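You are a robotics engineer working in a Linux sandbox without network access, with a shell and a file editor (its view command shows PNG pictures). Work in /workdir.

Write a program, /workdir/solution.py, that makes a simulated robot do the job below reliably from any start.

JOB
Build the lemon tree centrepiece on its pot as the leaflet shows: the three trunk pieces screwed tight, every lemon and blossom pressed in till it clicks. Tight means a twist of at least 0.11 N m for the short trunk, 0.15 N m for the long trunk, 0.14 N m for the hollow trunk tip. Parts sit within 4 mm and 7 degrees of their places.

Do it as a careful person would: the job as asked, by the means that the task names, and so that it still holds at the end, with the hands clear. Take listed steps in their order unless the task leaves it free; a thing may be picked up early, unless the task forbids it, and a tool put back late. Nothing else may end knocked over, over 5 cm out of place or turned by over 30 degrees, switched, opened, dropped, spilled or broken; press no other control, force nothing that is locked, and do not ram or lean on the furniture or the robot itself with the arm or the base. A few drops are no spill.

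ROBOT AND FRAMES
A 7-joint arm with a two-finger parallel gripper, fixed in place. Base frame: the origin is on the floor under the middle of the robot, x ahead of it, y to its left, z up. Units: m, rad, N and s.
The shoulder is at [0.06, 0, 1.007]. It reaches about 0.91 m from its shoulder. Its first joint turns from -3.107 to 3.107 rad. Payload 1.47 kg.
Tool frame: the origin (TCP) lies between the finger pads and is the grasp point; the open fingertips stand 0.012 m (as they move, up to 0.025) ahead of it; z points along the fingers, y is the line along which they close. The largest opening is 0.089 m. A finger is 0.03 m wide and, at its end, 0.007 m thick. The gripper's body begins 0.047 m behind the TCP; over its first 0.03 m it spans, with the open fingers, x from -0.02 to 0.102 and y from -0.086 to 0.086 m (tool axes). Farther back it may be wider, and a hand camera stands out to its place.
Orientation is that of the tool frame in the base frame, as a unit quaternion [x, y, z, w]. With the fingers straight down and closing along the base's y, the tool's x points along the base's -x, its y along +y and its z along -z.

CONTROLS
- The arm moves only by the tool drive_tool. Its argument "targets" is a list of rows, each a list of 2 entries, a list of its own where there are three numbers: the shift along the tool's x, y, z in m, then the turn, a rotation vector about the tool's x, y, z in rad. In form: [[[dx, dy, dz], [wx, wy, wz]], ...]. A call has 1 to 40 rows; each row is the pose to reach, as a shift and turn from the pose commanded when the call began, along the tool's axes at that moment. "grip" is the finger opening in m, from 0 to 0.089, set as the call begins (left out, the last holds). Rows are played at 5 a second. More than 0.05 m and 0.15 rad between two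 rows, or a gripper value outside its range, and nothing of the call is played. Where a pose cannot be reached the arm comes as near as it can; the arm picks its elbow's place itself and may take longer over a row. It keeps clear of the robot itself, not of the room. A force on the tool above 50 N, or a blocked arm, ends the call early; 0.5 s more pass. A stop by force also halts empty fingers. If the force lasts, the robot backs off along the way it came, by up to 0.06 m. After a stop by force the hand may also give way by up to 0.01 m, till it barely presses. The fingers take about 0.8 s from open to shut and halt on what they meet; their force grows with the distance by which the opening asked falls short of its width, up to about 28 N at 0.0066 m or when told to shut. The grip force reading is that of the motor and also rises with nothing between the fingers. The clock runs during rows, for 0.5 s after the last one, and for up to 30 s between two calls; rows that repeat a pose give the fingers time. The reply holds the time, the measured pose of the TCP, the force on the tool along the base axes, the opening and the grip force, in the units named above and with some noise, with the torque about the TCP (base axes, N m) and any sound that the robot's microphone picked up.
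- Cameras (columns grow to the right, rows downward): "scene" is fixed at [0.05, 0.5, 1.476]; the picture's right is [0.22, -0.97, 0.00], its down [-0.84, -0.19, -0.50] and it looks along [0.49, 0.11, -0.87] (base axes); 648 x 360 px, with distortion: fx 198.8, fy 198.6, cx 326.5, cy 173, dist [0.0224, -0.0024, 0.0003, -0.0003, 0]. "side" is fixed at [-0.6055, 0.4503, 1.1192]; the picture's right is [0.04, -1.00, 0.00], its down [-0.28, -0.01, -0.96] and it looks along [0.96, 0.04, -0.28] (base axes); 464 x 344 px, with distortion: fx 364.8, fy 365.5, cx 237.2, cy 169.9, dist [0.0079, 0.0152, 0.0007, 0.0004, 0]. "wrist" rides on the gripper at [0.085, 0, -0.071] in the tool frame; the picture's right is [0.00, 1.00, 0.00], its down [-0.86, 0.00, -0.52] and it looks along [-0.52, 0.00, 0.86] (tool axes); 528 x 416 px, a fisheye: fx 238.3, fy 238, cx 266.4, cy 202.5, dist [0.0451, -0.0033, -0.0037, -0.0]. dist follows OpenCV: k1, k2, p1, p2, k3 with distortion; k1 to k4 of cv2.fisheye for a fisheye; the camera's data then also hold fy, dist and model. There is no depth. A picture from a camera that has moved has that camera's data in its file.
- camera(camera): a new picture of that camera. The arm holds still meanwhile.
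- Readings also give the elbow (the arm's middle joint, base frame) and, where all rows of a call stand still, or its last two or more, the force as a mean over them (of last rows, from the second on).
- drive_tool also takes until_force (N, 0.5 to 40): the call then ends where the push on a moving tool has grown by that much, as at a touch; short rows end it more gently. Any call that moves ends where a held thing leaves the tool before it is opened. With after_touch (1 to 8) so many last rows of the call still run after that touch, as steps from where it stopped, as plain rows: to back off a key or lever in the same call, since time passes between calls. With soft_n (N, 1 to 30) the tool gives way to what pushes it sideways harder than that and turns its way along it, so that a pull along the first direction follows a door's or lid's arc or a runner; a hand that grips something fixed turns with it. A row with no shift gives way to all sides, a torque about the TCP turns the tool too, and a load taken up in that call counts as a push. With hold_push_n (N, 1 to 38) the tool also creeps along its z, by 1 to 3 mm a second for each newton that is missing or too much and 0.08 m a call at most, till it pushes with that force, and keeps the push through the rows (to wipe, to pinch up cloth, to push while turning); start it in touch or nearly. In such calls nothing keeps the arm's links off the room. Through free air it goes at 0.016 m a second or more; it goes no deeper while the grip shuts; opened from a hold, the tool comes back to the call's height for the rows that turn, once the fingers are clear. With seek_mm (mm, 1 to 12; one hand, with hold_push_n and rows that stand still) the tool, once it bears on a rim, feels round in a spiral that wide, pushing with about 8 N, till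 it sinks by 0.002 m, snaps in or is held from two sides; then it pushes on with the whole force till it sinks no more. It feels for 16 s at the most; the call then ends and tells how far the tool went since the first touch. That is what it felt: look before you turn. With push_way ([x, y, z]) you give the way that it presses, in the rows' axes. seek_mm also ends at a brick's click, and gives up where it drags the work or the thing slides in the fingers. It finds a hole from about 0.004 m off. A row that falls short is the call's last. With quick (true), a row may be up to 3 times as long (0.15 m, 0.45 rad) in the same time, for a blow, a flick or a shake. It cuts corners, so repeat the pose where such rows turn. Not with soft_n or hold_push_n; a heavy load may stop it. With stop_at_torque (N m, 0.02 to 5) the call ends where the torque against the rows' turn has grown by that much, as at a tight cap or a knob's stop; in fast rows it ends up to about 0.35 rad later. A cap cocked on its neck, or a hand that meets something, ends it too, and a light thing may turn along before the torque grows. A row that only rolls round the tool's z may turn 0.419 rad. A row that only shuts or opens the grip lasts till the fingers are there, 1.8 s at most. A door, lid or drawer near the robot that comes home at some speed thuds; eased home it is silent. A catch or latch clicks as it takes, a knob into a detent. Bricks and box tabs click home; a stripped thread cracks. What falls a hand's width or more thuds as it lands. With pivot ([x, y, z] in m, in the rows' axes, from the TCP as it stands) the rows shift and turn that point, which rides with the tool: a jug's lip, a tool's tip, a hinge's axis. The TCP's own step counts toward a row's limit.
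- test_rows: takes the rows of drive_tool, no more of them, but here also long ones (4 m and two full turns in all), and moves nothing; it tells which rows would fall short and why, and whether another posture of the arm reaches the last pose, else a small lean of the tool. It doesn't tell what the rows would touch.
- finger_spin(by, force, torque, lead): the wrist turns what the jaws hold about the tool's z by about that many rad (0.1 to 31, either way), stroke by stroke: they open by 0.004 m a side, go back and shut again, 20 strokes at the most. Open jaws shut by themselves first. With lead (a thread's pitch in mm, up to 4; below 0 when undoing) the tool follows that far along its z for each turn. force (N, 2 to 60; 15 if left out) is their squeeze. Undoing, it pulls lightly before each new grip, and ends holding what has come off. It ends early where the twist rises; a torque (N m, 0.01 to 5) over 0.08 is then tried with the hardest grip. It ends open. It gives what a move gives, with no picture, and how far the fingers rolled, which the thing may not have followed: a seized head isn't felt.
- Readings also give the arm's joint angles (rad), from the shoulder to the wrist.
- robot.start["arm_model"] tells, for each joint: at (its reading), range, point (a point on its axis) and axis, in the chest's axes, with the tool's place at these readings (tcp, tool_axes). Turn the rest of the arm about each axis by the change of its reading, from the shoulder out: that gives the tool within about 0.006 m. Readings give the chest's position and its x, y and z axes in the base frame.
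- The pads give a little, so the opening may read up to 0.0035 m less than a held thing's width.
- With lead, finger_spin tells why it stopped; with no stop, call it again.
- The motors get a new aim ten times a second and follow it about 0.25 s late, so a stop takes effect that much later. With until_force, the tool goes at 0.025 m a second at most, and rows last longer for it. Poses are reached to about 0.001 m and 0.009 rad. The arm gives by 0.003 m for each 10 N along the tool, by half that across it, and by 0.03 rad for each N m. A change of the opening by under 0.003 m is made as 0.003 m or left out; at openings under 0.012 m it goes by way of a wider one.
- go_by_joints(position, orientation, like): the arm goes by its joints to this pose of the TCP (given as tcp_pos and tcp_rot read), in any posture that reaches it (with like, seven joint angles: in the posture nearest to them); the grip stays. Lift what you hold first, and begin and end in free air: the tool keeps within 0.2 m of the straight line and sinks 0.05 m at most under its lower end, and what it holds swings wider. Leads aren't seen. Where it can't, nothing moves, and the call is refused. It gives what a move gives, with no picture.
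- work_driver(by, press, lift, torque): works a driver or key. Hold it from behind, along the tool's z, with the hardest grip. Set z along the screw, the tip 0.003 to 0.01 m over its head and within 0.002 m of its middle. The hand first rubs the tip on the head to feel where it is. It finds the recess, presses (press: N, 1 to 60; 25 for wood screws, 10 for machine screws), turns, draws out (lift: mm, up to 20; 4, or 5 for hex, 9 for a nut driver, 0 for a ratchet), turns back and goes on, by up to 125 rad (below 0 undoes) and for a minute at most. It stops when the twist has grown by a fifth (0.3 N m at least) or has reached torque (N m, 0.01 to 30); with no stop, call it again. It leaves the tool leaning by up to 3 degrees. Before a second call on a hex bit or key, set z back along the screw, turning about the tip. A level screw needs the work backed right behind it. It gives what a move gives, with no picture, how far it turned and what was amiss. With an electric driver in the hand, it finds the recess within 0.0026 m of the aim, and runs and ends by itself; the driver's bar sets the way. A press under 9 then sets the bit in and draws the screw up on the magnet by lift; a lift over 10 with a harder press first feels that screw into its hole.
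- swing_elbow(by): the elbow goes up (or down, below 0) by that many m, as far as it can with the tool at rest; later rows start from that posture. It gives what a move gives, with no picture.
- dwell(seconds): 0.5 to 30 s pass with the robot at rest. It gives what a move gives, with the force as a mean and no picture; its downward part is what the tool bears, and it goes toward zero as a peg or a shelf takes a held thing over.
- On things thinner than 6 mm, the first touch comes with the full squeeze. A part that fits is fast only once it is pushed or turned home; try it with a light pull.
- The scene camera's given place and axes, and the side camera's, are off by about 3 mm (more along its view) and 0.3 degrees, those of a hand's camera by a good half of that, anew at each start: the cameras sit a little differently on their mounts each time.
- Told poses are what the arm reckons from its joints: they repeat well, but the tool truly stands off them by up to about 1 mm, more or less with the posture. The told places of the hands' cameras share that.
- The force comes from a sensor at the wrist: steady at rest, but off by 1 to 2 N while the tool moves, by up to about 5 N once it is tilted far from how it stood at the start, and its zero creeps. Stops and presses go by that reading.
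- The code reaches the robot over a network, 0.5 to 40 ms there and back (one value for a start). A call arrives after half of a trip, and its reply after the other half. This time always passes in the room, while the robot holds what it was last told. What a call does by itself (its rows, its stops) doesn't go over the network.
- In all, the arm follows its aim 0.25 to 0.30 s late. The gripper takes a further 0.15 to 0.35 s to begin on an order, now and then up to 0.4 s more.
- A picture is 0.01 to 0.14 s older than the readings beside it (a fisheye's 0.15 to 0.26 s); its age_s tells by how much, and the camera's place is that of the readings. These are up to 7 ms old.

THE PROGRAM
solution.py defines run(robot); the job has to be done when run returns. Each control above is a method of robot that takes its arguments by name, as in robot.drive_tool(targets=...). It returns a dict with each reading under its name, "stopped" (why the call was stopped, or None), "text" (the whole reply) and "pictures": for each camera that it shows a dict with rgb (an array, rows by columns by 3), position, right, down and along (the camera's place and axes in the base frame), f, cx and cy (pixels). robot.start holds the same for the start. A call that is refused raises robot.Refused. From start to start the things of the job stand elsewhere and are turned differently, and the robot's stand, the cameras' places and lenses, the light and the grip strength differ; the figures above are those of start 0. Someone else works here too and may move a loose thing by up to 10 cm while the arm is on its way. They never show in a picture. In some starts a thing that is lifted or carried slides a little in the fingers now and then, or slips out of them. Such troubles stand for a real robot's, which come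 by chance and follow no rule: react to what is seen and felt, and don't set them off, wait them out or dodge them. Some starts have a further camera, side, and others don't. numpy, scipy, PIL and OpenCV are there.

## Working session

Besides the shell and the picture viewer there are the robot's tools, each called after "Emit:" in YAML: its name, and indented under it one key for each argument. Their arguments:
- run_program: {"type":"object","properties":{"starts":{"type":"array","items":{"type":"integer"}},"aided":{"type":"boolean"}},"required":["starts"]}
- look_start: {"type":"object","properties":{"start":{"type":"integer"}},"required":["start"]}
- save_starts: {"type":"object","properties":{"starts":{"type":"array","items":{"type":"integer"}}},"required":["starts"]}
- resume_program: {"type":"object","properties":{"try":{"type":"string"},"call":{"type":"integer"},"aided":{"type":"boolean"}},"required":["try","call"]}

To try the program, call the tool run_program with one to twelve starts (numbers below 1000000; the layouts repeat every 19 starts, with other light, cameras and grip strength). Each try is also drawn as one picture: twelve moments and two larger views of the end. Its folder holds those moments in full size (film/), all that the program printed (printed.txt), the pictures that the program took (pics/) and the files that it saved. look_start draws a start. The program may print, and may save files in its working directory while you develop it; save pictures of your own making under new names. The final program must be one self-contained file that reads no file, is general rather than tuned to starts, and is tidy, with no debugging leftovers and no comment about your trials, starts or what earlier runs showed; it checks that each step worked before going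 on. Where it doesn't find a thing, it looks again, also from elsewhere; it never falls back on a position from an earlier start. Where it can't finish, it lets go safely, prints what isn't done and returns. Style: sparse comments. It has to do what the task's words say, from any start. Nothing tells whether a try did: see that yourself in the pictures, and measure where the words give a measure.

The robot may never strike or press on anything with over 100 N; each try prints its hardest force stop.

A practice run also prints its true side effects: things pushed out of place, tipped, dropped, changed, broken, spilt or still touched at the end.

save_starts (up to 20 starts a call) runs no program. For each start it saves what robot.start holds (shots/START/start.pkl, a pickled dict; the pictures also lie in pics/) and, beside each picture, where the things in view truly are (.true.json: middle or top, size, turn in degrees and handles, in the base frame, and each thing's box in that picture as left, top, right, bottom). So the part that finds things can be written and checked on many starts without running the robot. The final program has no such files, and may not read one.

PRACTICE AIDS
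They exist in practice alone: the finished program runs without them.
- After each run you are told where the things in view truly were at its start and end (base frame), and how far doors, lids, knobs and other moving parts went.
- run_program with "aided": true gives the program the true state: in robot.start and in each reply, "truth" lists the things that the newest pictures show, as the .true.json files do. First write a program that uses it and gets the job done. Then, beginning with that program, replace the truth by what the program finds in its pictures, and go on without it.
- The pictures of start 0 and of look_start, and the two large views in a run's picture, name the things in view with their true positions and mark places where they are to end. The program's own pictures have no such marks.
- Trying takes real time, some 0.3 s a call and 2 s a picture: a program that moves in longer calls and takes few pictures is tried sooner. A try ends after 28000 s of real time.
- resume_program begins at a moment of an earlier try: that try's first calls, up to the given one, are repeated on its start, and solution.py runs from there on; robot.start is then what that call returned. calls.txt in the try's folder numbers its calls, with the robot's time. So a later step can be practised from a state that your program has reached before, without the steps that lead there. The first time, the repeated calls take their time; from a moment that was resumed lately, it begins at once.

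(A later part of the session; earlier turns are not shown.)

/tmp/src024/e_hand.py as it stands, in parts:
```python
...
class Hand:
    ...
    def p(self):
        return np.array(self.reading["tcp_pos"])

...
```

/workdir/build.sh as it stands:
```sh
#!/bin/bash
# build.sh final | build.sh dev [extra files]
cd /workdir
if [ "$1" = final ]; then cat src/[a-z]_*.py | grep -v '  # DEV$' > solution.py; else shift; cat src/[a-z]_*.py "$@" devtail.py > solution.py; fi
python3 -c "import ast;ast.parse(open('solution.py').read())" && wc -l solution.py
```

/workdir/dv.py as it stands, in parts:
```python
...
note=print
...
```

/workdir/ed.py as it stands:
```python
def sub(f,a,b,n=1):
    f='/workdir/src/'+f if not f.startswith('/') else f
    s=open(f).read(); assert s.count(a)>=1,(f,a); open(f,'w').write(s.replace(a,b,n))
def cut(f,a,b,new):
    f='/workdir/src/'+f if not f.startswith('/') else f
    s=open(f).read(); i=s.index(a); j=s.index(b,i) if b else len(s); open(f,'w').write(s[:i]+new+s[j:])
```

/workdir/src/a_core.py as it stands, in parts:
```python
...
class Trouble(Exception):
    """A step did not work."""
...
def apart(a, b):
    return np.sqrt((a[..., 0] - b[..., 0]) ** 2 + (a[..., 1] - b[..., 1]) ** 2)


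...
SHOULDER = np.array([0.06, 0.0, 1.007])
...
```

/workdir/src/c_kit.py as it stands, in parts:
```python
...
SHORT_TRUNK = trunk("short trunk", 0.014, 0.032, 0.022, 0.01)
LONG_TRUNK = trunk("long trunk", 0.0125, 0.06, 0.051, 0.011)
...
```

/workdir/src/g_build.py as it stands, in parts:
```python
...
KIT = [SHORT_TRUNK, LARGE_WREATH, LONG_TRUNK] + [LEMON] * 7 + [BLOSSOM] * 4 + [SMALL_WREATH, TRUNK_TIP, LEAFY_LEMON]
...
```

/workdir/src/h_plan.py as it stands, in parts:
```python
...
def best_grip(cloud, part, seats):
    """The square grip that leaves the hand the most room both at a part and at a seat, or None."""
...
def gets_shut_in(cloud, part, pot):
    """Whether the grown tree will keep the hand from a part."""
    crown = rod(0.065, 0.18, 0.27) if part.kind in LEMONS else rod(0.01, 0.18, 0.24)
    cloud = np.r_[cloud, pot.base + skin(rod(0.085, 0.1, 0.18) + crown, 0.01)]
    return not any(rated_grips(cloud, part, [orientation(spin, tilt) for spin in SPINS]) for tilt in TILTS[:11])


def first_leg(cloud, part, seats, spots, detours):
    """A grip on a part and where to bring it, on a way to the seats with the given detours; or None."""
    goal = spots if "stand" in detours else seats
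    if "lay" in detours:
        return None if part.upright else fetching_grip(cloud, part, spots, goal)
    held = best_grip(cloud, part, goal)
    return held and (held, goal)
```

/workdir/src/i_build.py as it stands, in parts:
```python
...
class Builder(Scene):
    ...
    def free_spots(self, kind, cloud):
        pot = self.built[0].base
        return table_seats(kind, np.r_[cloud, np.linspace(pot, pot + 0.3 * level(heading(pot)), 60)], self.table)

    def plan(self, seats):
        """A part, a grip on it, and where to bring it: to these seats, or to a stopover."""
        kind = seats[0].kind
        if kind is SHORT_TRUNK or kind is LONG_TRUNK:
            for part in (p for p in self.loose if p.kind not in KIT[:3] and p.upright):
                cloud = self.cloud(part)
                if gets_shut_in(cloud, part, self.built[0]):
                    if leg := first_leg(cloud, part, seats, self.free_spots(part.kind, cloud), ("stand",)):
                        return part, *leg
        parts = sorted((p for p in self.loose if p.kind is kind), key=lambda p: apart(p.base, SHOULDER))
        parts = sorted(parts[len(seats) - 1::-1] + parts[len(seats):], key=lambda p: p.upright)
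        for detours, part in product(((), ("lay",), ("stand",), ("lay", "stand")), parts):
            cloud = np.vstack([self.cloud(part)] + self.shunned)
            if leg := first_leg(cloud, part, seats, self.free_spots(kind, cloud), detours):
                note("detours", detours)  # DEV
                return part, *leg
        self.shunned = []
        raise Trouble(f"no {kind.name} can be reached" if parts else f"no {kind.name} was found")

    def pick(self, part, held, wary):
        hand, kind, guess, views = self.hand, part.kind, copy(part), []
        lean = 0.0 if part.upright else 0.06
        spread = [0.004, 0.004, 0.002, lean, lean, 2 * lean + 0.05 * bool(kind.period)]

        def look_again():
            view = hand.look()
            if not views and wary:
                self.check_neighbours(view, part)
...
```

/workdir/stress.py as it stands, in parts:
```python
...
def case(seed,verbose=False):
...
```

View /workdir/v/a.png

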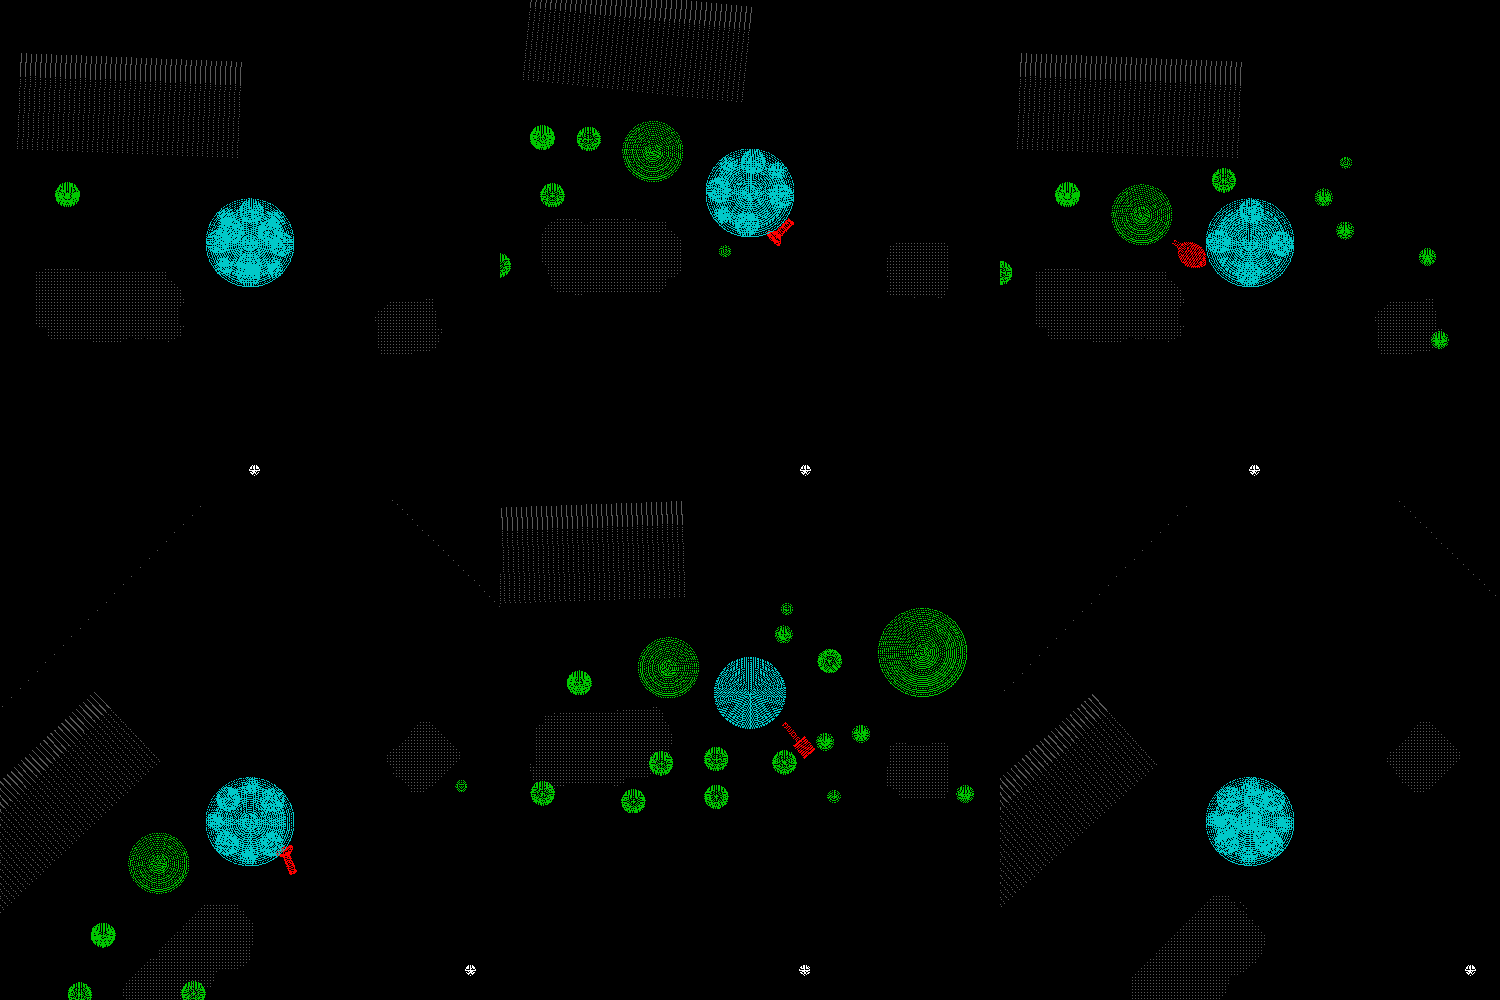

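```bash
cd /workdir && python3 - <<'E'
from ed import *
cut('i_build.py',"    def plan(self","    def pick(",'''    def set_aside(self, parts):
        """The first of these parts that can be stood elsewhere, a grip on it and the spots for it; or None."""
        for part in parts:
            cloud = self.cloud(part)
            spots = self.free_spots(part.kind, cloud)
            if held := best_grip(cloud, part, spots):
                return part, held, spots
        return None

    def plan(self, seats):
        """A part, a grip on it, and where to bring it: to these seats, or to a stopover."""
        kind, standing = seats[0].kind, [p for p in self.loose if p.upright]
        if kind is SHORT_TRUNK or kind is LONG_TRUNK:
            later = [p for p in standing if p.kind not in KIT[:3]]
            if move := self.set_aside(p for p in later if gets_shut_in(self.cloud(p), p, self.built[0])):
                return move
        parts = sorted((p for p in self.loose if p.kind is kind), key=lambda p: apart(p.base, SHOULDER))
        parts = sorted(parts[len(seats) - 1::-1] + parts[len(seats):], key=lambda p: p.upright)
        for detours, part in product(((), ("lay",), ("stand",), ("lay", "stand")), parts):
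            cloud = np.vstack([self.cloud(part)] + self.shunned)
            if leg := first_leg(cloud, part, seats, self.free_spots(kind, cloud), detours):
                note("detours", detours)  # DEV
                return part, *leg
        self.shunned = []
        if move := self.set_aside(other for part, other in product(parts, standing)
                                  if other is not part and apart(other.points, part.middle).min() < 0.07):
            return move
        raise Trouble(f"no {kind.name} can be reached" if parts else f"no {kind.name} was found")

''')
E
export OMP_NUM_THREADS=1; python3 -c "
from stress import *
case(49)" | cut -c1-200; python3 mock.py 021_start43 021_start38 | cut -c1-400;  ./build.sh dev; rm -rf /tmp/src025; cp -r src /tmp/src025
```

```text
49 43 k0 ok short r0.45 rel0.7 gap0.018 tree0.15 9s [] ['-0.00', '1.05'] []
021_start43 ok calls 622 looks 141 33s le1.49/0.15* sh1.31/-0.00 la1.38/0.00 lo1.52/-0.00 le1.48/-0.00 le1.40/0.15 le1.39/0.15 le1.17/0.15 bl0.65/0.30 bl0.64/0.30 bl0.52/0.30 bl1.51/0.15* bl0.49/0.30 sm1.37/0.00 tr1.18/-0.15 le1.43/0.15 le1.42/-0.00 le1.20/-0.00 le1.50/0.15
021_start38 ok calls 571 looks 129 21s sh1.33/-0.00 la1.07/-0.30 lo1.52/-0.00 le1.47/0.15 le1.46/0.15 le1.34/0.15 le1.17/0.15 bl0.63/0.30 bl0.65/0.30 bl0.51/0.30 bl0.48/0.30 sm1.38/0.00 tr1.01/0.30 le1.46/-0.00 le1.44/0.15 le1.20/-0.00 le1.36/0.30
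1732 solution.py
```

Emit:
run_program:
  starts: [63,64,65,66,67,68,69,70,71,72]
  aided: true

```text
start 63: the program ran to its end; ended at 2803 s after 2075 calls; force stops 0; side effects: none; picture: runs/025_start63/film.png
truly, at the start (base frame, m): large leaf wreath middle [0.626, -0.331, 0.755], turned -34.0 degrees; small leaf wreath middle [0.612, 0.293, 0.755], turned 123.0 degrees; short trunk middle [0.388, 0.008, 0.779], turned 104.0 degrees; long trunk middle [0.408, -0.105, 0.793], turned -102.0 degrees; hollow trunk tip middle [0.692, 0.028, 0.763], turned -104.0 degrees; lemon pick middle [0.644, 0.465, 0.777], turned -99.0 degrees; lemon pick middle [0.392, 0.372, 0.783], turned -91.0 degrees; lemon pick middle [0.391, 0.298, 0.783], turned -91.0 degrees; lemon pick middle [0.393, 0.08, 0.777], turned 159.0 degrees; lemon pick middle [0.342, 0.508, 0.777], turned -77.0 degrees; lemon pick middle [0.563, 0.544, 0.777], turned -41.0 degrees; lemon pick middle [0.687, 0.135, 0.777], turned 106.0 degrees; blossom pick middle [0.499, -0.156, 0.765], turned 72.0 degrees; blossom pick middle [0.591, -0.107, 0.765], turned 6.0 degrees; blossom pick middle [0.456, -0.059, 0.765], turned 87.0 degrees; blossom pick middle [0.39, -0.159, 0.765], turned 68.0 degrees
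truly, at the end (base frame, m): large leaf wreath middle [0.564, 0.061, 0.857], turned -1.0 degrees; small leaf wreath middle [0.564, 0.061, 0.947], turned 148.0 degrees; short trunk middle [0.564, 0.06, 0.849], turned -136.0 degrees; long trunk middle [0.564, 0.06, 0.925], turned -168.0 degrees; hollow trunk tip middle [0.564, 0.06, 0.985], turned -94.0 degrees; lemon pick middle [0.587, 0.098, 0.971], turned 109.0 degrees; lemon pick middle [0.566, 0.123, 0.881], turned -168.0 degrees; lemon pick middle [0.563, -0.002, 0.881], turned 163.0 degrees; lemon pick middle [0.501, 0.062, 0.881], turned -172.0 degrees; lemon pick middle [0.627, 0.059, 0.881], turned 132.0 degrees; lemon pick middle [0.585, 0.022, 0.971], turned 78.0 degrees; lemon pick middle [0.52, 0.062, 0.971], turned -144.0 degrees; blossom pick middle [0.613, 0.01, 0.87], turned 130.0 degrees; blossom pick middle [0.615, 0.109, 0.87], turned -11.0 degrees; blossom pick middle [0.514, 0.012, 0.87], turned 116.0 degrees; blossom pick middle [0.516, 0.111, 0.87], turned -39.0 degrees
Setback: the lemon does not go in
Setback: the lemon does not go in
The lemon tree is built.

start 64: the program ran to its end; ended at 2075 s after 1420 calls; force stops 0; side effects: none; picture: runs/025_start64/film.png
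truly, at the start (base frame, m): large leaf wreath middle [0.771, 0.109, 0.755], turned -29.0 degrees; small leaf wreath middle [0.337, 0.564, 0.755], turned -167.0 degrees; short trunk middle [0.613, 0.333, 0.779], turned 144.0 degrees; long trunk middle [0.478, 0.212, 0.793], turned -71.0 degrees; hollow trunk tip middle [0.618, 0.229, 0.763], turned 95.0 degrees; lemon pick middle [0.088, 0.732, 0.777], turned 166.0 degrees; lemon pick middle [0.084, 0.483, 0.783], turned -45.0 degrees; lemon pick middle [0.137, 0.43, 0.783], turned -45.0 degrees; lemon pick middle [0.173, 0.321, 0.777], turned -6.0 degrees; lemon pick middle [0.296, 0.328, 0.777], turned 111.0 degrees; lemon pick middle [0.19, 0.484, 0.783], turned -45.0 degrees; lemon pick middle [0.241, 0.257, 0.777], turned -108.0 degrees; blossom pick middle [0.494, 0.28, 0.765], turned 96.0 degrees; blossom pick middle [0.409, 0.198, 0.765], turned -103.0 degrees; blossom pick middle [0.464, 0.133, 0.765], turned 61.0 degrees; blossom pick middle [0.365, 0.16, 0.765], turned 98.0 degrees
truly, at the end (base frame, m): large leaf wreath middle [0.428, 0.371, 0.857], turned 50.0 degrees; small leaf wreath middle [0.427, 0.37, 0.947], turned -160.0 degrees; short trunk middle [0.427, 0.371, 0.849], turned 159.0 degrees; long trunk middle [0.427, 0.371, 0.925], turned -20.0 degrees; hollow trunk tip middle [0.427, 0.371, 0.985], turned 104.0 degrees; lemon pick middle [0.47, 0.362, 0.971], turned -40.0 degrees; lemon pick middle [0.399, 0.337, 0.971], turned -85.0 degrees; lemon pick middle [0.469, 0.419, 0.881], turned -84.0 degrees; lemon pick middle [0.38, 0.412, 0.881], turned 13.0 degrees; lemon pick middle [0.476, 0.33, 0.881], turned -80.0 degrees; lemon pick middle [0.412, 0.412, 0.971], turned -26.0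 degrees; lemon pick middle [0.387, 0.323, 0.881], turned 61.0 degrees; blossom pick middle [0.422, 0.441, 0.87], turned -20.0 degrees; blossom pick middle [0.358, 0.366, 0.87], turned -9.0 degrees; blossom pick middle [0.498, 0.377, 0.87], turned 156.0 degrees; blossom pick middle [0.433, 0.301, 0.87], turned 88.0 degrees
The lemon tree is built.

start 65: the program ran to its end; ended at 2049 s after 1376 calls; force stops 0; side effects: none; picture: runs/025_start65/film.png
truly, at the start (base frame, m): large leaf wreath middle [0.746, 0.459, 0.755], turned -110.0 degrees; small leaf wreath middle [0.361, 0.622, 0.755], turned 142.0 degrees; short trunk middle [0.503, 0.351, 0.779], turned 166.0 degrees; long trunk middle [0.47, 0.311, 0.793], turned -16.0 degrees; hollow trunk tip middle [0.35, 0.185, 0.763], turned 76.0 degrees; lemon pick middle [0.134, 0.763, 0.777], turned -17.0 degrees; lemon pick middle [0.04, 0.526, 0.777], turned 56.0 degrees; lemon pick middle [0.21, 0.641, 0.777], turned -175.0 degrees; lemon pick middle [0.296, 0.473, 0.777], turned -44.0 degrees; lemon pick middle [0.141, 0.382, 0.777], turned -101.0 degrees; lemon pick middle [0.304, 0.738, 0.777], turned 1.0 degrees; lemon pick middle [0.343, 0.324, 0.777], turned 18.0 degrees; blossom pick middle [0.687, 0.002, 0.765], turned -83.0 degrees; blossom pick middle [0.431, 0.207, 0.765], turned 24.0 degrees; blossom pick middle [0.593, -0.01, 0.765], turned 67.0 degrees; blossom pick middle [0.423, 0.132, 0.765], turned 54.0 degrees
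truly, at the end (base frame, m): large leaf wreath middle [0.427, 0.442, 0.857], turned -143.0 degrees; small leaf wreath middle [0.427, 0.442, 0.947], turned -173.0 degrees; short trunk middle [0.427, 0.442, 0.849], turned 121.0 degrees; long trunk middle [0.427, 0.442, 0.925], turned 68.0 degrees; hollow trunk tip middle [0.427, 0.442, 0.985], turned 55.0 degrees; lemon pick middle [0.468, 0.425, 0.971], turned 94.0 degrees; lemon pick middle [0.389, 0.492, 0.881], turned -73.0 degrees; lemon pick middle [0.392, 0.415, 0.971], turned -168.0 degrees; lemon pick middle [0.477, 0.48, 0.881], turned -142.0 degrees; lemon pick middle [0.376, 0.405, 0.881], turned 10.0 degrees; lemon pick middle [0.422, 0.486, 0.971], turned -156.0 degrees; lemon pick middle [0.464, 0.392, 0.881], turned 84.0 degrees; blossom pick middle [0.437, 0.512, 0.87], turned 89.0 degrees; blossom pick middle [0.357, 0.452, 0.87], turned 61.0 degrees; blossom pick middle [0.496, 0.432, 0.87], turned -2.0 degrees; blossom pick middle [0.417, 0.373, 0.87], turned -150.0 degrees
The lemon tree is built.

start 66: the program ran to its end; ended at 1990 s after 1315 calls; force stops 0; side effects: none; picture: runs/025_start66/film.png
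truly, at the start (base frame, m): large leaf wreath middle [0.697, 0.461, 0.755], turned 171.0 degrees; small leaf wreath middle [0.256, 0.665, 0.755], turned 149.0 degrees; short trunk middle [0.663, 0.03, 0.779], turned 57.0 degrees; long trunk middle [0.363, 0.209, 0.793], turned -62.0 degrees; hollow trunk tip middle [0.257, 0.218, 0.763], turned 11.0 degrees; lemon pick middle [-0.086, 0.695, 0.777], turned -29.0 degrees; lemon pick middle [-0.003, 0.507, 0.777], turned 15.0 degrees; lemon pick middle [0.187, 0.319, 0.777], turned 134.0 degrees; lemon pick middle [0.074, 0.424, 0.777], turned 23.0 degrees; lemon pick middle [0.045, 0.745, 0.777], turned 34.0 degrees; lemon pick middle [0.208, 0.418, 0.777], turned -2.0 degrees; lemon pick middle [0.385, 0.608, 0.777], turned 129.0 degrees; blossom pick middle [0.241, 0.283, 0.765], turned 130.0 degrees; blossom pick middle [0.536, 0.327, 0.765], turned 57.0 degrees; blossom pick middle [0.437, 0.358, 0.765], turned -12.0 degrees; blossom pick middle [0.446, 0.274, 0.765], turned -125.0 degrees
truly, at the end (base frame, m): large leaf wreath middle [0.356, 0.441, 0.857], turned 129.0 degrees; small leaf wreath middle [0.356, 0.442, 0.947], turned -170.0 degrees; short trunk middle [0.356, 0.441, 0.849], turned 113.0 degrees; long trunk middle [0.356, 0.441, 0.925], turned -54.0 degrees; hollow trunk tip middle [0.356, 0.441, 0.985], turned -1.0 degrees; lemon pick middle [0.397, 0.426, 0.971], turned -50.0 degrees; lemon pick middle [0.405, 0.481, 0.881], turned -155.0 degrees; lemon pick middle [0.307, 0.401, 0.881], turned -156.0 degrees; lemon pick middle [0.396, 0.392, 0.881], turned -72.0 degrees; lemon pick middle [0.348, 0.485, 0.971], turned -121.0 degrees; lemon pick middle [0.316, 0.489, 0.881], turned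 -68.0 degrees; lemon pick middle [0.322, 0.413, 0.971], turned -176.0 degrees; blossom pick middle [0.35, 0.371, 0.87], turned 4.0 degrees; blossom pick middle [0.363, 0.511, 0.87], turned -158.0 degrees; blossom pick middle [0.426, 0.434, 0.87], turned 118.0 degrees; blossom pick middle [0.287, 0.448, 0.87], turned 110.0 degrees
The lemon tree is built.

start 67: the program ran to its end; ended at 1965 s after 1302 calls; force stops 0; side effects: none; picture: runs/025_start67/film.png
truly, at the start (base frame, m): large leaf wreath middle [0.73, -0.257, 0.755], turned -113.0 degrees; small leaf wreath middle [0.606, 0.357, 0.755], turned -87.0 degrees; short trunk middle [0.565, -0.229, 0.779], turned 13.0 degrees; long trunk middle [0.471, -0.159, 0.793], turned -70.0 degrees; hollow trunk tip middle [0.373, 0.03, 0.763], turned -116.0 degrees; lemon pick middle [0.324, 0.518, 0.777], turned 51.0 degrees; lemon pick middle [0.608, 0.508, 0.777], turned 134.0 degrees; lemon pick middle [0.442, 0.096, 0.777], turned 124.0 degrees; lemon pick middle [0.648, 0.252, 0.777], turned -81.0 degrees; lemon pick middle [0.514, 0.583, 0.777], turned 41.0 degrees; lemon pick middle [0.415, 0.627, 0.777], turned -176.0 degrees; lemon pick middle [0.696, 0.062, 0.777], turned 24.0 degrees; blossom pick middle [0.615, -0.071, 0.765], turned -178.0 degrees; blossom pick middle [0.506, -0.107, 0.765], turned 30.0 degrees; blossom pick middle [0.368, -0.153, 0.765], turned 163.0 degrees; blossom pick middle [0.398, -0.341, 0.765], turned -26.0 degrees
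truly, at the end (base frame, m): large leaf wreath middle [0.564, 0.111, 0.857], turned -80.0 degrees; small leaf wreath middle [0.565, 0.11, 0.947], turned -80.0 degrees; short trunk middle [0.564, 0.11, 0.849], turned 57.0 degrees; long trunk middle [0.564, 0.11, 0.925], turned -121.0 degrees; hollow trunk tip middle [0.564, 0.11, 0.985], turned -89.0 degrees; lemon pick middle [0.575, 0.048, 0.881], turned -148.0 degrees; lemon pick middle [0.58, 0.151, 0.971], turned -51.0 degrees; lemon pick middle [0.502, 0.1, 0.881], turned 119.0 degrees; lemon pick middle [0.626, 0.121, 0.881], turned -147.0 degrees; lemon pick middle [0.593, 0.076, 0.971], turned -55.0 degrees; lemon pick middle [0.522, 0.103, 0.971], turned 27.0 degrees; lemon pick middle [0.553, 0.173, 0.881], turned 108.0 degrees; blossom pick middle [0.604, 0.168, 0.87], turned -35.0 degrees; blossom pick middle [0.506, 0.151, 0.87], turned -80.0 degrees; blossom pick middle [0.524, 0.053, 0.87], turned 157.0 degrees; blossom pick middle [0.621, 0.071, 0.87], turned 74.0 degrees
The lemon tree is built.

start 68: the program ran to its end; ended at 2494 s after 1822 calls; force stops 0; side effects: none; picture: runs/025_start68/film.png
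truly, at the start (base frame, m): large leaf wreath middle [0.749, -0.273, 0.755], turned -171.0 degrees; small leaf wreath middle [0.653, 0.255, 0.755], turned 177.0 degrees; short trunk middle [0.391, 0.164, 0.779], turned -86.0 degrees; long trunk middle [0.431, -0.202, 0.793], turned -107.0 degrees; hollow trunk tip middle [0.427, 0.059, 0.763], turned -172.0 degrees; lemon pick middle [0.415, 0.354, 0.777], turned 138.0 degrees; lemon pick middle [0.665, 0.391, 0.777], turned -22.0 degrees; lemon pick middle [0.416, 0.271, 0.777], turned -79.0 degrees; lemon pick middle [0.468, 0.179, 0.783], turned -87.0 degrees; lemon pick middle [0.426, 0.492, 0.777], turned -3.0 degrees; lemon pick middle [0.475, -0.014, 0.777], turned 62.0 degrees; lemon pick middle [0.643, 0.138, 0.777], turned 85.0 degrees; blossom pick middle [0.57, -0.133, 0.765], turned -17.0 degrees; blossom pick middle [0.612, -0.215, 0.765], turned -36.0 degrees; blossom pick middle [0.458, -0.095, 0.765], turned -177.0 degrees; blossom pick middle [0.407, -0.048, 0.765], turned 80.0 degrees
truly, at the end (base frame, m): large leaf wreath middle [0.614, 0.01, 0.857], turned -177.0 degrees; small leaf wreath middle [0.614, 0.01, 0.947], turned 154.0 degrees; short trunk middle [0.614, 0.01, 0.849], turned 108.0 degrees; long trunk middle [0.614, 0.01, 0.925], turned -101.0 degrees; hollow trunk tip middle [0.614, 0.01, 0.985], turned 123.0 degrees; lemon pick middle [0.677, 0.014, 0.881], turned 97.0 degrees; lemon pick middle [0.638, -0.027, 0.971], turned 161.0 degrees; lemon pick middle [0.617, -0.053, 0.881], turned 164.0 degrees; lemon pick middle [0.61, 0.073, 0.881], turned -54.0 degrees; lemon pick middle [0.634, 0.049, 0.971], turned -20.0 degrees; lemon pick middle [0.551, 0.007, 0.881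], turned 50.0 degrees; lemon pick middle [0.57, 0.007, 0.971], turned 13.0 degrees; blossom pick middle [0.666, -0.036, 0.87], turned 121.0 degrees; blossom pick middle [0.66, 0.063, 0.87], turned -62.0 degrees; blossom pick middle [0.567, -0.042, 0.87], turned -158.0 degrees; blossom pick middle [0.562, 0.057, 0.87], turned 174.0 degrees
Setback: the lemon does not go in
Setback: there is no free way
The lemon tree is built.

start 69: the program ran to its end; ended at 1896 s after 1274 calls; force stops 0; side effects: none; picture: runs/025_start69/film.png
truly, at the start (base frame, m): large leaf wreath middle [0.702, -0.085, 0.755], turned -96.0 degrees; small leaf wreath middle [0.615, 0.382, 0.755], turned -31.0 degrees; short trunk middle [0.51, -0.217, 0.779], turned 165.0 degrees; long trunk middle [0.44, 0.078, 0.793], turned -91.0 degrees; hollow trunk tip middle [0.39, 0.04, 0.763], turned -57.0 degrees; lemon pick middle [0.642, 0.532, 0.777], turned 97.0 degrees; lemon pick middle [0.418, 0.161, 0.777], turned -79.0 degrees; lemon pick middle [0.424, 0.24, 0.777], turned 66.0 degrees; lemon pick middle [0.401, 0.334, 0.783], turned -90.0 degrees; lemon pick middle [0.367, 0.644, 0.777], turned -130.0 degrees; lemon pick middle [0.566, 0.518, 0.777], turned -176.0 degrees; lemon pick middle [0.477, 0.334, 0.783], turned -90.0 degrees; blossom pick middle [0.694, -0.232, 0.765], turned 61.0 degrees; blossom pick middle [0.386, -0.287, 0.765], turned 5.0 degrees; blossom pick middle [0.375, -0.015, 0.765], turned -102.0 degrees; blossom pick middle [0.347, 0.201, 0.765], turned -37.0 degrees
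truly, at the end (base frame, m): large leaf wreath middle [0.565, 0.159, 0.857], turned -96.0 degrees; small leaf wreath middle [0.565, 0.16, 0.947], turned -95.0 degrees; short trunk middle [0.564, 0.16, 0.849], turned -150.0 degrees; long trunk middle [0.564, 0.16, 0.925], turned 20.0 degrees; hollow trunk tip middle [0.564, 0.16, 0.985], turned -46.0 degrees; lemon pick middle [0.59, 0.196, 0.971], turned 92.0 degrees; lemon pick middle [0.502, 0.165, 0.881], turned -69.0 degrees; lemon pick middle [0.558, 0.096, 0.881], turned -119.0 degrees; lemon pick middle [0.571, 0.222, 0.881], turned -80.0 degrees; lemon pick middle [0.521, 0.164, 0.971], turned -136.0 degrees; lemon pick middle [0.583, 0.12, 0.971], turned -151.0 degrees; lemon pick middle [0.627, 0.153, 0.881], turned -125.0 degrees; blossom pick middle [0.609, 0.105, 0.87], turned 56.0 degrees; blossom pick middle [0.619, 0.204, 0.87], turned -165.0 degrees; blossom pick middle [0.51, 0.115, 0.87], turned 132.0 degrees; blossom pick middle [0.52, 0.213, 0.87], turned -42.0 degrees
The lemon tree is built.

start 70: the program ran to its end; ended at 2049 s after 1458 calls; force stops 0; side effects: none; picture: runs/025_start70/film.png
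truly, at the start (base frame, m): large leaf wreath middle [0.699, -0.199, 0.755], turned 178.0 degrees; small leaf wreath middle [0.576, 0.452, 0.755], turned 8.0 degrees; short trunk middle [0.367, -0.246, 0.779], turned -80.0 degrees; long trunk middle [0.466, 0.09, 0.793], turned -54.0 degrees; hollow trunk tip middle [0.609, 0.011, 0.763], turned 118.0 degrees; lemon pick middle [0.452, 0.327, 0.777], turned -16.0 degrees; lemon pick middle [0.351, 0.532, 0.783], turned -90.0 degrees; lemon pick middle [0.351, 0.458, 0.783], turned -90.0 degrees; lemon pick middle [0.345, 0.129, 0.777], turned 100.0 degrees; lemon pick middle [0.427, 0.532, 0.783], turned -90.0 degrees; lemon pick middle [0.335, 0.231, 0.777], turned 31.0 degrees; lemon pick middle [0.63, 0.641, 0.777], turned 109.0 degrees; blossom pick middle [0.466, -0.105, 0.765], turned -162.0 degrees; blossom pick middle [0.387, 0.004, 0.765], turned 160.0 degrees; blossom pick middle [0.476, -0.033, 0.765], turned 156.0 degrees; blossom pick middle [0.514, 0.041, 0.765], turned 178.0 degrees
truly, at the end (base frame, m): large leaf wreath middle [0.514, 0.211, 0.857], turned -96.0 degrees; small leaf wreath middle [0.514, 0.211, 0.947], turned 24.0 degrees; short trunk middle [0.514, 0.21, 0.849], turned -6.0 degrees; long trunk middle [0.514, 0.21, 0.925], turned 59.0 degrees; hollow trunk tip middle [0.514, 0.21, 0.985], turned 127.0 degrees; lemon pick middle [0.52, 0.273, 0.881], turned -82.0 degrees; lemon pick middle [0.47, 0.215, 0.971], turned 9.0 degrees; lemon pick middle [0.576, 0.204, 0.881], turned -21.0 degrees; lemon pick middle [0.451, 0.218, 0.881], turned 152.0 degrees; lemon pick middle [0.539, 0.247, 0.971], turned -95.0 degrees; lemon pick middle [0.507, 0.148, 0.881], turned -155.0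 degrees; lemon pick middle [0.532, 0.171, 0.971], turned -167.0 degrees; blossom pick middle [0.558, 0.157, 0.87], turned -65.0 degrees; blossom pick middle [0.459, 0.167, 0.87], turned 108.0 degrees; blossom pick middle [0.469, 0.265, 0.87], turned -150.0 degrees; blossom pick middle [0.568, 0.255, 0.87], turned -159.0 degrees
Setback: the lemon does not go in
The lemon tree is built.

start 71: the program ran to its end; ended at 2691 s after 2032 calls; force stops 0; side effects: none; picture: runs/025_start71/film.png
truly, at the start (base frame, m): large leaf wreath middle [0.739, -0.051, 0.755], turned 132.0 degrees; small leaf wreath middle [0.573, 0.406, 0.755], turned -41.0 degrees; short trunk middle [0.345, 0.11, 0.779], turned 114.0 degrees; long trunk middle [0.464, -0.111, 0.793], turned -112.0 degrees; hollow trunk tip middle [0.339, -0.27, 0.763], turned 165.0 degrees; lemon pick middle [0.404, 0.723, 0.777], turned -81.0 degrees; lemon pick middle [0.362, 0.524, 0.783], turned -89.0 degrees; lemon pick middle [0.315, 0.38, 0.777], turned -68.0 degrees; lemon pick middle [0.338, 0.248, 0.777], turned 176.0 degrees; lemon pick middle [0.438, 0.525, 0.783], turned -89.0 degrees; lemon pick middle [0.605, 0.549, 0.777], turned 124.0 degrees; lemon pick middle [0.44, 0.377, 0.783], turned -89.0 degrees; blossom pick middle [0.576, 0.038, 0.765], turned 69.0 degrees; blossom pick middle [0.282, 0.142, 0.765], turned 112.0 degrees; blossom pick middle [0.425, 0.036, 0.765], turned 135.0 degrees; blossom pick middle [0.409, 0.139, 0.765], turned 101.0 degrees
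truly, at the end (base frame, m): large leaf wreath middle [0.514, 0.21, 0.857], turned 168.0 degrees; small leaf wreath middle [0.514, 0.211, 0.947], turned -102.0 degrees; short trunk middle [0.514, 0.21, 0.849], turned 130.0 degrees; long trunk middle [0.514, 0.21, 0.925], turned -92.0 degrees; hollow trunk tip middle [0.514, 0.21, 0.985], turned -136.0 degrees; lemon pick middle [0.543, 0.244, 0.971], turned 72.0 degrees; lemon pick middle [0.576, 0.197, 0.881], turned -115.0 degrees; lemon pick middle [0.501, 0.149, 0.881], turned -170.0 degrees; lemon pick middle [0.452, 0.223, 0.881], turned -152.0 degrees; lemon pick middle [0.471, 0.219, 0.971], turned -71.0 degrees; lemon pick middle [0.527, 0.169, 0.971], turned -173.0 degrees; lemon pick middle [0.527, 0.272, 0.881], turned -85.0 degrees; blossom pick middle [0.573, 0.249, 0.87], turned -168.0 degrees; blossom pick middle [0.456, 0.172, 0.87], turned 175.0 degrees; blossom pick middle [0.476, 0.269, 0.87], turned 169.0 degrees; blossom pick middle [0.553, 0.152, 0.87], turned -111.0 degrees
Setback: the blossom does not go in
Setback: the blossom does not go in
The lemon tree is built.

start 72: the program ran to its end; ended at 2351 s after 1606 calls; force stops 0; side effects: none; picture: runs/025_start72/film.png
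truly, at the start (base frame, m): large leaf wreath middle [0.75, 0.208, 0.755], turned 104.0 degrees; small leaf wreath middle [0.367, 0.519, 0.755], turned -42.0 degrees; short trunk middle [0.656, 0.078, 0.779], turned 121.0 degrees; long trunk middle [0.519, 0.036, 0.793], turned -45.0 degrees; hollow trunk tip middle [0.75, -0.024, 0.763], turned 89.0 degrees; lemon pick middle [0.104, 0.602, 0.777], turned -138.0 degrees; lemon pick middle [0.226, 0.541, 0.777], turned 56.0 degrees; lemon pick middle [0.399, 0.212, 0.777], turned 82.0 degrees; lemon pick middle [0.353, 0.142, 0.777], turned -85.0 degrees; lemon pick middle [0.326, 0.635, 0.777], turned 158.0 degrees; lemon pick middle [0.429, 0.39, 0.777], turned -128.0 degrees; lemon pick middle [0.324, 0.253, 0.777], turned -171.0 degrees; blossom pick middle [0.485, -0.006, 0.765], turned -26.0 degrees; blossom pick middle [0.79, -0.096, 0.765], turned 130.0 degrees; blossom pick middle [0.697, -0.122, 0.765], turned 134.0 degrees; blossom pick middle [0.541, 0.141, 0.765], turned -35.0 degrees
truly, at the end (base frame, m): large leaf wreath middle [0.497, 0.301, 0.857], turned 131.0 degrees; small leaf wreath middle [0.498, 0.301, 0.947], turned -49.0 degrees; short trunk middle [0.498, 0.3, 0.849], turned 151.0 degrees; long trunk middle [0.498, 0.3, 0.925], turned -81.0 degrees; hollow trunk tip middle [0.498, 0.3, 0.985], turned 106.0 degrees; lemon pick middle [0.489, 0.344, 0.971], turned -143.0 degrees; lemon pick middle [0.465, 0.272, 0.971], turned 21.0 degrees; lemon pick middle [0.538, 0.253, 0.881], turned -133.0 degrees; lemon pick middle [0.449, 0.259, 0.881], turned 180.0 degrees; lemon pick middle [0.539, 0.286, 0.971], turned -162.0 degrees; lemon pick middle [0.544, 0.342, 0.881], turned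 153.0 degrees; lemon pick middle [0.456, 0.348, 0.881], turned 153.0 degrees; blossom pick middle [0.427, 0.306, 0.87], turned 58.0 degrees; blossom pick middle [0.567, 0.295, 0.87], turned 110.0 degrees; blossom pick middle [0.492, 0.231, 0.87], turned -172.0 degrees; blossom pick middle [0.502, 0.37, 0.87], turned 171.0 degrees
Setback: no blossom was found
Setback: no blossom was found
The lemon tree is built.
```

```bash
cd /workdir; python3 st.py 025 | cut -c1-1300; grep -h END runs/025*/log.txt; ls runs/025_start63 runs/025_start63/film
```

```text
start63 | #75 short trunk  p1 [-0.1 -0. 5.4] tw4:0.29 | #146 large wreath  p1 [0.1 -0.7 0.3] | #204 long trunk  p1 [-0.3 -0.4 4.9] tw8:0.26 | #280 lemon  p1 [0.4 -0.3 -0.7] F18 c1 | #347 lemon t0.15 p2 [-0.4 0.1 0.3] F20 c1 | #414 lemon t0.15 p1 [0.2 0.2 -0.8] F17 c1 | #475 lemon t0.15 p7 [1. -0.8 -0.5] F19 c1 | #576 blossom t0.30 p1 [0.4 0.1 0.3] F17 c1 | #635 blossom t0.30 p2 [0.3 -0.4 -0.7] F17 c1 | #701 blossom t0.30 p1 [0.3 -0.1 0.2] F17 c1 | #764 blossom t0.30 p1 [0.3 0. -0.8] F17 c1 | #826 small wreath  p8 [-1.7 0. -0.6] | #945 trunk tip t0.15 p1 [-0.3 -1.2 3.8] tw23:0.24 | #1041 lemon t0.15 p1 [0.6 0.3 -0.1] F20 c1 | #1105 lemon t0.15 p8 [0.1 1.4 -1.8] F20 c1 | #1213 lemon t0.30 #1362!lemon does not go in p16 #1785!lemon does not go in p60 | #1871 lemon t0.75 p9 [1.2 -1.4 0.] F20 c1 | #1979 leafy lemon t0.15 p6 [-0.1 1.1 -1.3] F18 c1 #2075!The lemon tree is built.
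start64 slid | #121 short trunk  p1 [-0.3 0.2 6.1] tw9:0.26 | #201 large wreath t-0.15 p1 [0.2 0.5 0.3] | #258 long trunk  p1 [-0.6 -0.3 4.7] tw23:0.25 | #350 lemon t0.15 p5 [-0.2 0. -0.7] F19 c1 | #431 lemon t0.15 p8 [-0.7 0.5 -0.9] F19 c1 | #541 lemon t0.15 p1 [-0.3 -0.1 -0.2] F17 c1 | #604 lemon t0.15 p1 [0.6 0.8 -1.] F20 c1 | #665 blossom t0.30 p1 [-0.3 0.2 -0.3] F17 c1 | #727 blossom t0.30 p3 [0.1 -0.5 -0.7] F16 c1 | #797 blossom t0.30 p1 [-0. -0. -0.2] F16 c1 | #850 blossom t0.30 p1 [0.4 -0.1 -0.2] F18 c1 | #914 small wreath  p1 [0.4 0.4 0.7] | #976 trunk tip  p1 [0.9 0.3 4.8] tw9:0.26 | #1053 lemon t0.15 p6 [-1.1 0.4 -2.2] F18 c1 | #1148 lemon t0.15 p3 [-1.1 0.1 -0.6] F17 c1 | #1227 lemon  p4 [-0.2 -0.9 0.] F19 c1 | #1311 leafy lemon t0.15 p8 [0.1 -1.5 -0.4] F19 c1 #1420!The lemon tree is built.
start65 | #76 short trunk  p1 [-0.5 0. 5.6] tw4:0.26 | #146 large wreath t-0.52 p1 [-0.5 0.6 0.1] | #210 long trunk  p2 [0.7 0.3 6.] tw16:0.27 | #299 lemon t0.15 p4 [0. -0.1 -0.5] F18 c1 | #381 lemon t0.15 p1 [0. 0. 0.] F19 c1 | #441 lemon t0.15 p1 [0.3 0.6 -0.4] F19 c1 | #503 lemon t0.15 p2 [0.5 0.5 -0.3] F18 c1 | #568 blossom t0.30 p2 [-0.2 0.4 -0.2] F18 c1 | #635 blossom t0.30 p1 [0.5 0.1 -0.8] F17 c1 | #700 blossom t0.30 slid p2 [-0.3 -0.1 -0.4] F17 c1 | #764 blossom t0.30 p1 [0.6 0.1 -0.6] F19 c1 | #826 small wreath  p1 [0.1 -0.2 0.7] | #890 trunk tip  p1 [-0.3 -0.8 4.8] tw23:0.25 | #979 lemon t0.30 p5 [0.3 -1.3 -1.2] F20 c1 | #1068 lemon t0.30 p11 [-0.8 1.1 -1.3] F19 c1 | #1201 lemon  p5 [0.2 -0.5 -0.8] F19 c1 | #1288 leafy lemon t0.15 p5 [-0.8 -1.2 0.5] F18 c1 #1376!The lemon tree is built.
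start66 | #75 short trunk  p1 [0.2 0.6 6.9] tw11:0.35 | #154 large wreath t-0.42 slid p1 [0.8 -0.3 2.] | #220 long trunk  p1 [-0.2 0.9 4.7] tw18:0.29 | #306 lemon t0.15 p2 [0.1 -0.5 -0.4] F21 c1 | #375 lemon t0.15 p1 [0.2 -0.1 -0.1] F18 c1 | #432 lemon t0.15 p1 [-0.3 0.8 -0.6] F20 c1 | #491 lemon t0.15 p3 [1.2 -0.3 -0.5] F21 c1 | #566 blossom t0.30 p2 [-0.1 0.4 0.1] F17 c1 | #635 blossom t0.30 p1 [0.4 0.7 0.] F17 c1 | #696 blossom t0.30 slid p1 [0.3 0.8 -0.6] F17 c1 | #756 blossom t0.30 slid p2 [-1.1 -0. -1.] F16 c1 | #820 small wreath  p1 [0.3 0.2 0.6] | #886 trunk tip  p1 [0.7 -0.2 4.2] tw9:0.27 | #963 lemon t0.15 p2 [-0. 0.4 -0.3] F22 c1 | #1031 lemon t0.15 p6 [-0.9 0.3 -2.1] F21 c1 | #1126 lemon t0.30 p3 [1. 0.5 -0.9] F19 c1 | #1201 leafy lemon t0.45 p8 [0.2 -1.7 -0.] F18 c1 #1315!The lemon tree is built.
start67 | #75 short trunk  p1 [-0.5 0.2 5.8] tw4:0.28 | #147 large wreath t-0.15 slid p1 [0.3 0.4 1.2] | #209 long trunk  p1 [0.3 -0.2 4.9] tw7:0.27 | #285 lemon  p1 [-0.1 0.3 -0.4] F19 c1 | #348 lemon t0.15 p1 [0.2 -0.2 0.3] F20 c1 | #408 lemon t0.15 p6 [-0.1 1.1 -1.6] F21 c1 | #514 lemon t0.15 p4 [1.2 -0.9 -0.6] F19 c1 | #597 blossom t0.30 p2 [-0. 0.5 0.2] F18 c1 | #664 blossom t0.30 p6 [-0.2 -1. -0.9] F17 c1 | #759 blossom t0.30 p1 [0.4 0.5 -0.7] F17 c1 | #819 blossom t0.30 p2 [-0.1 0.5 -0.8] F19 c1 | #889 small wreath  p1 [-0.4 -0.3 -0.9] | #951 trunk tip  p1 [0. -0.2 4.8] tw15:0.26 | #1034 lemon t0.15 p1 [-0.1 -0.8 -1.1] F19 c1 | #1099 lemon t-0.15 p1 [0.8 0.2 -0.8] F18 c1 | #1164 lemon t0.15 p2 [-0.8 0.3 -1.7] F19 c1 | #1232 leafy lemon t0.15 p2 [-0.2 0.3 1.4] F17 c1 #1302!The lemon tree is built.
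start68 | #76 short trunk  p1 [0. 0. 5.9] tw12:0.33 | #160 large wreath t-0.15 p1 [0.5 -0.2 -0.] | #220 long trunk  p1 [0.1 -0.9 4.8] tw12:0.27 | #299 lemon  slid p2 [0.5 0.1 -0.6] F18 c1 | #371 lemon  p2 [-0.2 -0.4 -0.8] F18 c1 | #439 lemon t0.15 p2 [0.4 -0.5 -0.5] F18 c1 | #509 lemon t0.15 p2 [1. 0.4 -1.5] F20 c1 | #572 blossom t0.30 p2 [0. 0.2 -0.4] F19 c1 | #644 blossom t0.30 slid p1 [0.3 -0.2 -0.1] F16 c1 | #709 blossom t0.30 p2 [-0.3 -0.1 -1.3] F15 c1 | #775 blossom t0.30 p2 [-0.5 -0.3 -1.3] F18 c1 | #840 small wreath  p1 [0.6 0.1 0.] | #901 trunk tip  p1 [1.1 -0.2 5.] tw7:0.26 | #978 lemon t0.15 slid p7 [-0.3 1.5 -2.] F20 c1 | #1081 lemon  #1233!lemon does not go in p16 p37 [-2.6 2.1 2.7] F19 c1 | #1507 lemon t0.15 p6 [-0.9 -0.7 -1.] F21 c1 | #1610 leafy lemon t0.45 #1616!there is no free way | #1681 leafy lemon t0.45 p11 [-0.6 -1.4 -0.2] F17 c1 #1822!The lemon tree is built.
start69 | #76 short trunk  p1 [-0.4 -0. 5.8] tw4:0.26 | #147 large wreath  p1 [-0.5 -0.2 0.1] | #205 long trunk  p1 [-0.2 1.1 5.5] tw23:0.25 | #300 lemon t0.15 p1 [0.5 0.2 0.1] F19 c1 | #362 lemon t0.15 p1 [0.3 0.5 0.7] F18 c1 | #423 lemon t0.15 p1 [0.2 0.3 -0.5] F21 c1 | #481 lemon t0.15 p3 [0.8 -0.4 -0.6] F21 c1 | #558 blossom t0.30 p1 [0.1 0.3 0.3] F18 c1 | #615 blossom t0.30 p1 [0.6 -0.3 -0.1] F19 c1 | #675 blossom t0.30 p2 [-0.3 0.1 -0.4] F16 c1 | #738 blossom t0.30 p2 [0.6 0. 0.1] F16 c1 | #808 small wreath  p1 [0. 0.1 -0.1] | #867 trunk tip  p1 [-0.3 0.1 5.] tw9:0.26 | #942 lemon t-0.30 p2 [0.9 0.8 -0.5] F20 c1 | #1011 lemon t0.15 p3 [-0.2 0.7 -1.5] F19 c1 | #1087 lemon t0.15 p5 [0.9 -0.1 -1.] F17 c1 | #1178 leafy lemon  p6 [-1.2 -0.1 0.3] F19 c1 #1274!The lemon tree is built.
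start70 | #75 short trunk  p1 [0.1 0.3 5.9] tw1:0.28 | #147 large wreath  p1 [0.6 0.3 -0.1] | #205 long trunk  p1 [0.1 -0.4 4.9] tw14:0.32 | #287 lemon t0.15 p1 [-0.2 0.4 -0.9] F19 c1 | #348 lemon t0.15 p1 [0.6 0.4 0.2] F20 c1 | #411 lemon t0.15 p1 [0.1 0.5 -0.6] F22 c1 | #468 lemon t0.15 p2 [0.4 0.1 -0.2] F23 c1 | #535 blossom t0.30 p3 [0.2 0.1 0.4] F16 c1 | #610 blossom t0.30 p1 [0.6 0.1 -0.4] F16 c1 | #666 blossom t0.30 p1 [0.6 0.5 -0.6] F16 c1 | #727 blossom t0.30 p4 [-0.5 0.4 -0.5] F17 c1 | #800 small wreath  p1 [0.7 -0.2 -0.2] | #861 trunk tip  p1 [0. -0.1 5.1] tw23:0.22 tw19:0.28 | #972 lemon t0.75 #1119!lemon does not go in p16 p13 [-0.8 1.3 0.2] F20 c1 | #1241 lemon t0.15 p2 [-0.5 0.4 -0.] F18 c1 | #1310 lemon t0.15 p2 [1.1 -0.4 -1.2] F18 c1 | #1382 leafy lemon t-0.62 p2 [0.5 -0.2 0.] F17 c1 #1458!The lemon tree is built.
start71 | #75 short trunk  p1 [0. 0.2 6.2] tw4:0.36 | #150 large wreath  p1 [-0.3 0.2 0.1] | #217 long trunk  p1 [-0.6 -0.2 5.] tw22:0.26 | #309 lemon t0.15 p1 [0.5 0.5 0.5] F19 c1 | #369 lemon t0.15 p1 [0.5 0.4 1.1] F20 c1 | #425 lemon t0.15 p1 [0.3 0. -0.1] F19 c1 | #488 lemon t0.15 p1 [0.2 0.4 0.1] F22 c1 | #548 blossom t0.30 p10 [-0.2 1. 0.3] F19 c1 | #674 blossom t0.30 #822!blossom does not go in p16 #1247!blossom does not go in p60 | #1316 blossom t0.30 p2 [0.1 0.9 0.1] F19 c1 | #1387 blossom t0.30 p1 [0.2 0.2 -0.1] F17 c1 | #1449 blossom t0.30 p2 [-0. -0.3 -0.8] F20 c1 | #1514 small wreath  p1 [-0.3 0.1 0.9] | #1575 trunk tip  p1 [-0.2 0.3 4.9] tw15:0.27 | #1657 lemon t0.45 p3 [-1. -0.4 -0.4] F19 c1 | #1734 lemon t-0.30 p10 [-0.3 -0.2 0.2] F20 c1 | #1858 lemon t0.15 p7 [1.2 -0.2 -0.6] F20 c1 | #1967 leafy lemon  p1 [0.2 0.1 0.9] F20 c1 #2032!The lemon tree is built.
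start72 | #91 short trunk  p1 [-0.4 0.2 6.2] tw6:0.33 | #170 large wreath t-0.15 p1 [-0.7 0.1 0.9] | #234 long trunk  p1 [-0.3 0.2 4.1] tw23:0.25 | #327 lemon t0.15 p1 [0.4 0.8 0.3] F18 c1 | #391 lemon t0.15 p2 [0.2 -0. -0.7] F20 c1 | #462 lemon t0.15 p1 [0.5 0.2 0.1] F21 c1 | #522 lemon t0.15 p5 [0.8 0.7 -1.5] F18 c1 | #610 blossom t0.30 p4 [0.4 -0.9 -1.5] F17 c1 | #692 blossom t0.30 p1 [0.5 0.4 -0.9] F16 c1 | #756 blossom t0.30 p11 [-0.2 -1. -1.2] F17 c1 #881!no blossom was found #946!no blossom was found | #1012 blossom t0.30 p1 [0.5 0.1 0.6] F20 c1 | #1073 small wreath  p1 [0.3 0.3 0.4] | #1131 trunk tip  p1 [-0.2 -0.8 4.8] tw14:0.27 | #1217 lemon  p4 [0. 0.5 -1.5] F21 c1 | #1303 lemon  p1 [0.6 0.1 0.] F18 c1 | #1364 lemon  p5 [0.2 -1. 0.8] F20 c1 | #1451 leafy lemon  p15 [0.7 -1.4 0.3] F15 c1 #1606!The lemon tree is built.
#2075 END real 3761 s
#1420 END real 2695 s
#1376 END real 2657 s
#1315 END real 2562 s
#1302 END real 2553 s
#1822 END real 3371 s
#1274 END real 2570 s
#1458 END real 2723 s
#2032 END real 3654 s
#1606 END real 2946 s
runs/025_start63:
calls.txt
film
film.png
log.txt
meta.pkl
pics
printed.txt
solution.py

runs/025_start63/film:
00_0s.png
01_48s.png
02_99s.png
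03_225s.png
04_386s.png
05_671s.png
06_1017s.png
07_1251s.png
08_1574s.png
09_1936s.png
10_2379s.png
11_2803s.png
```

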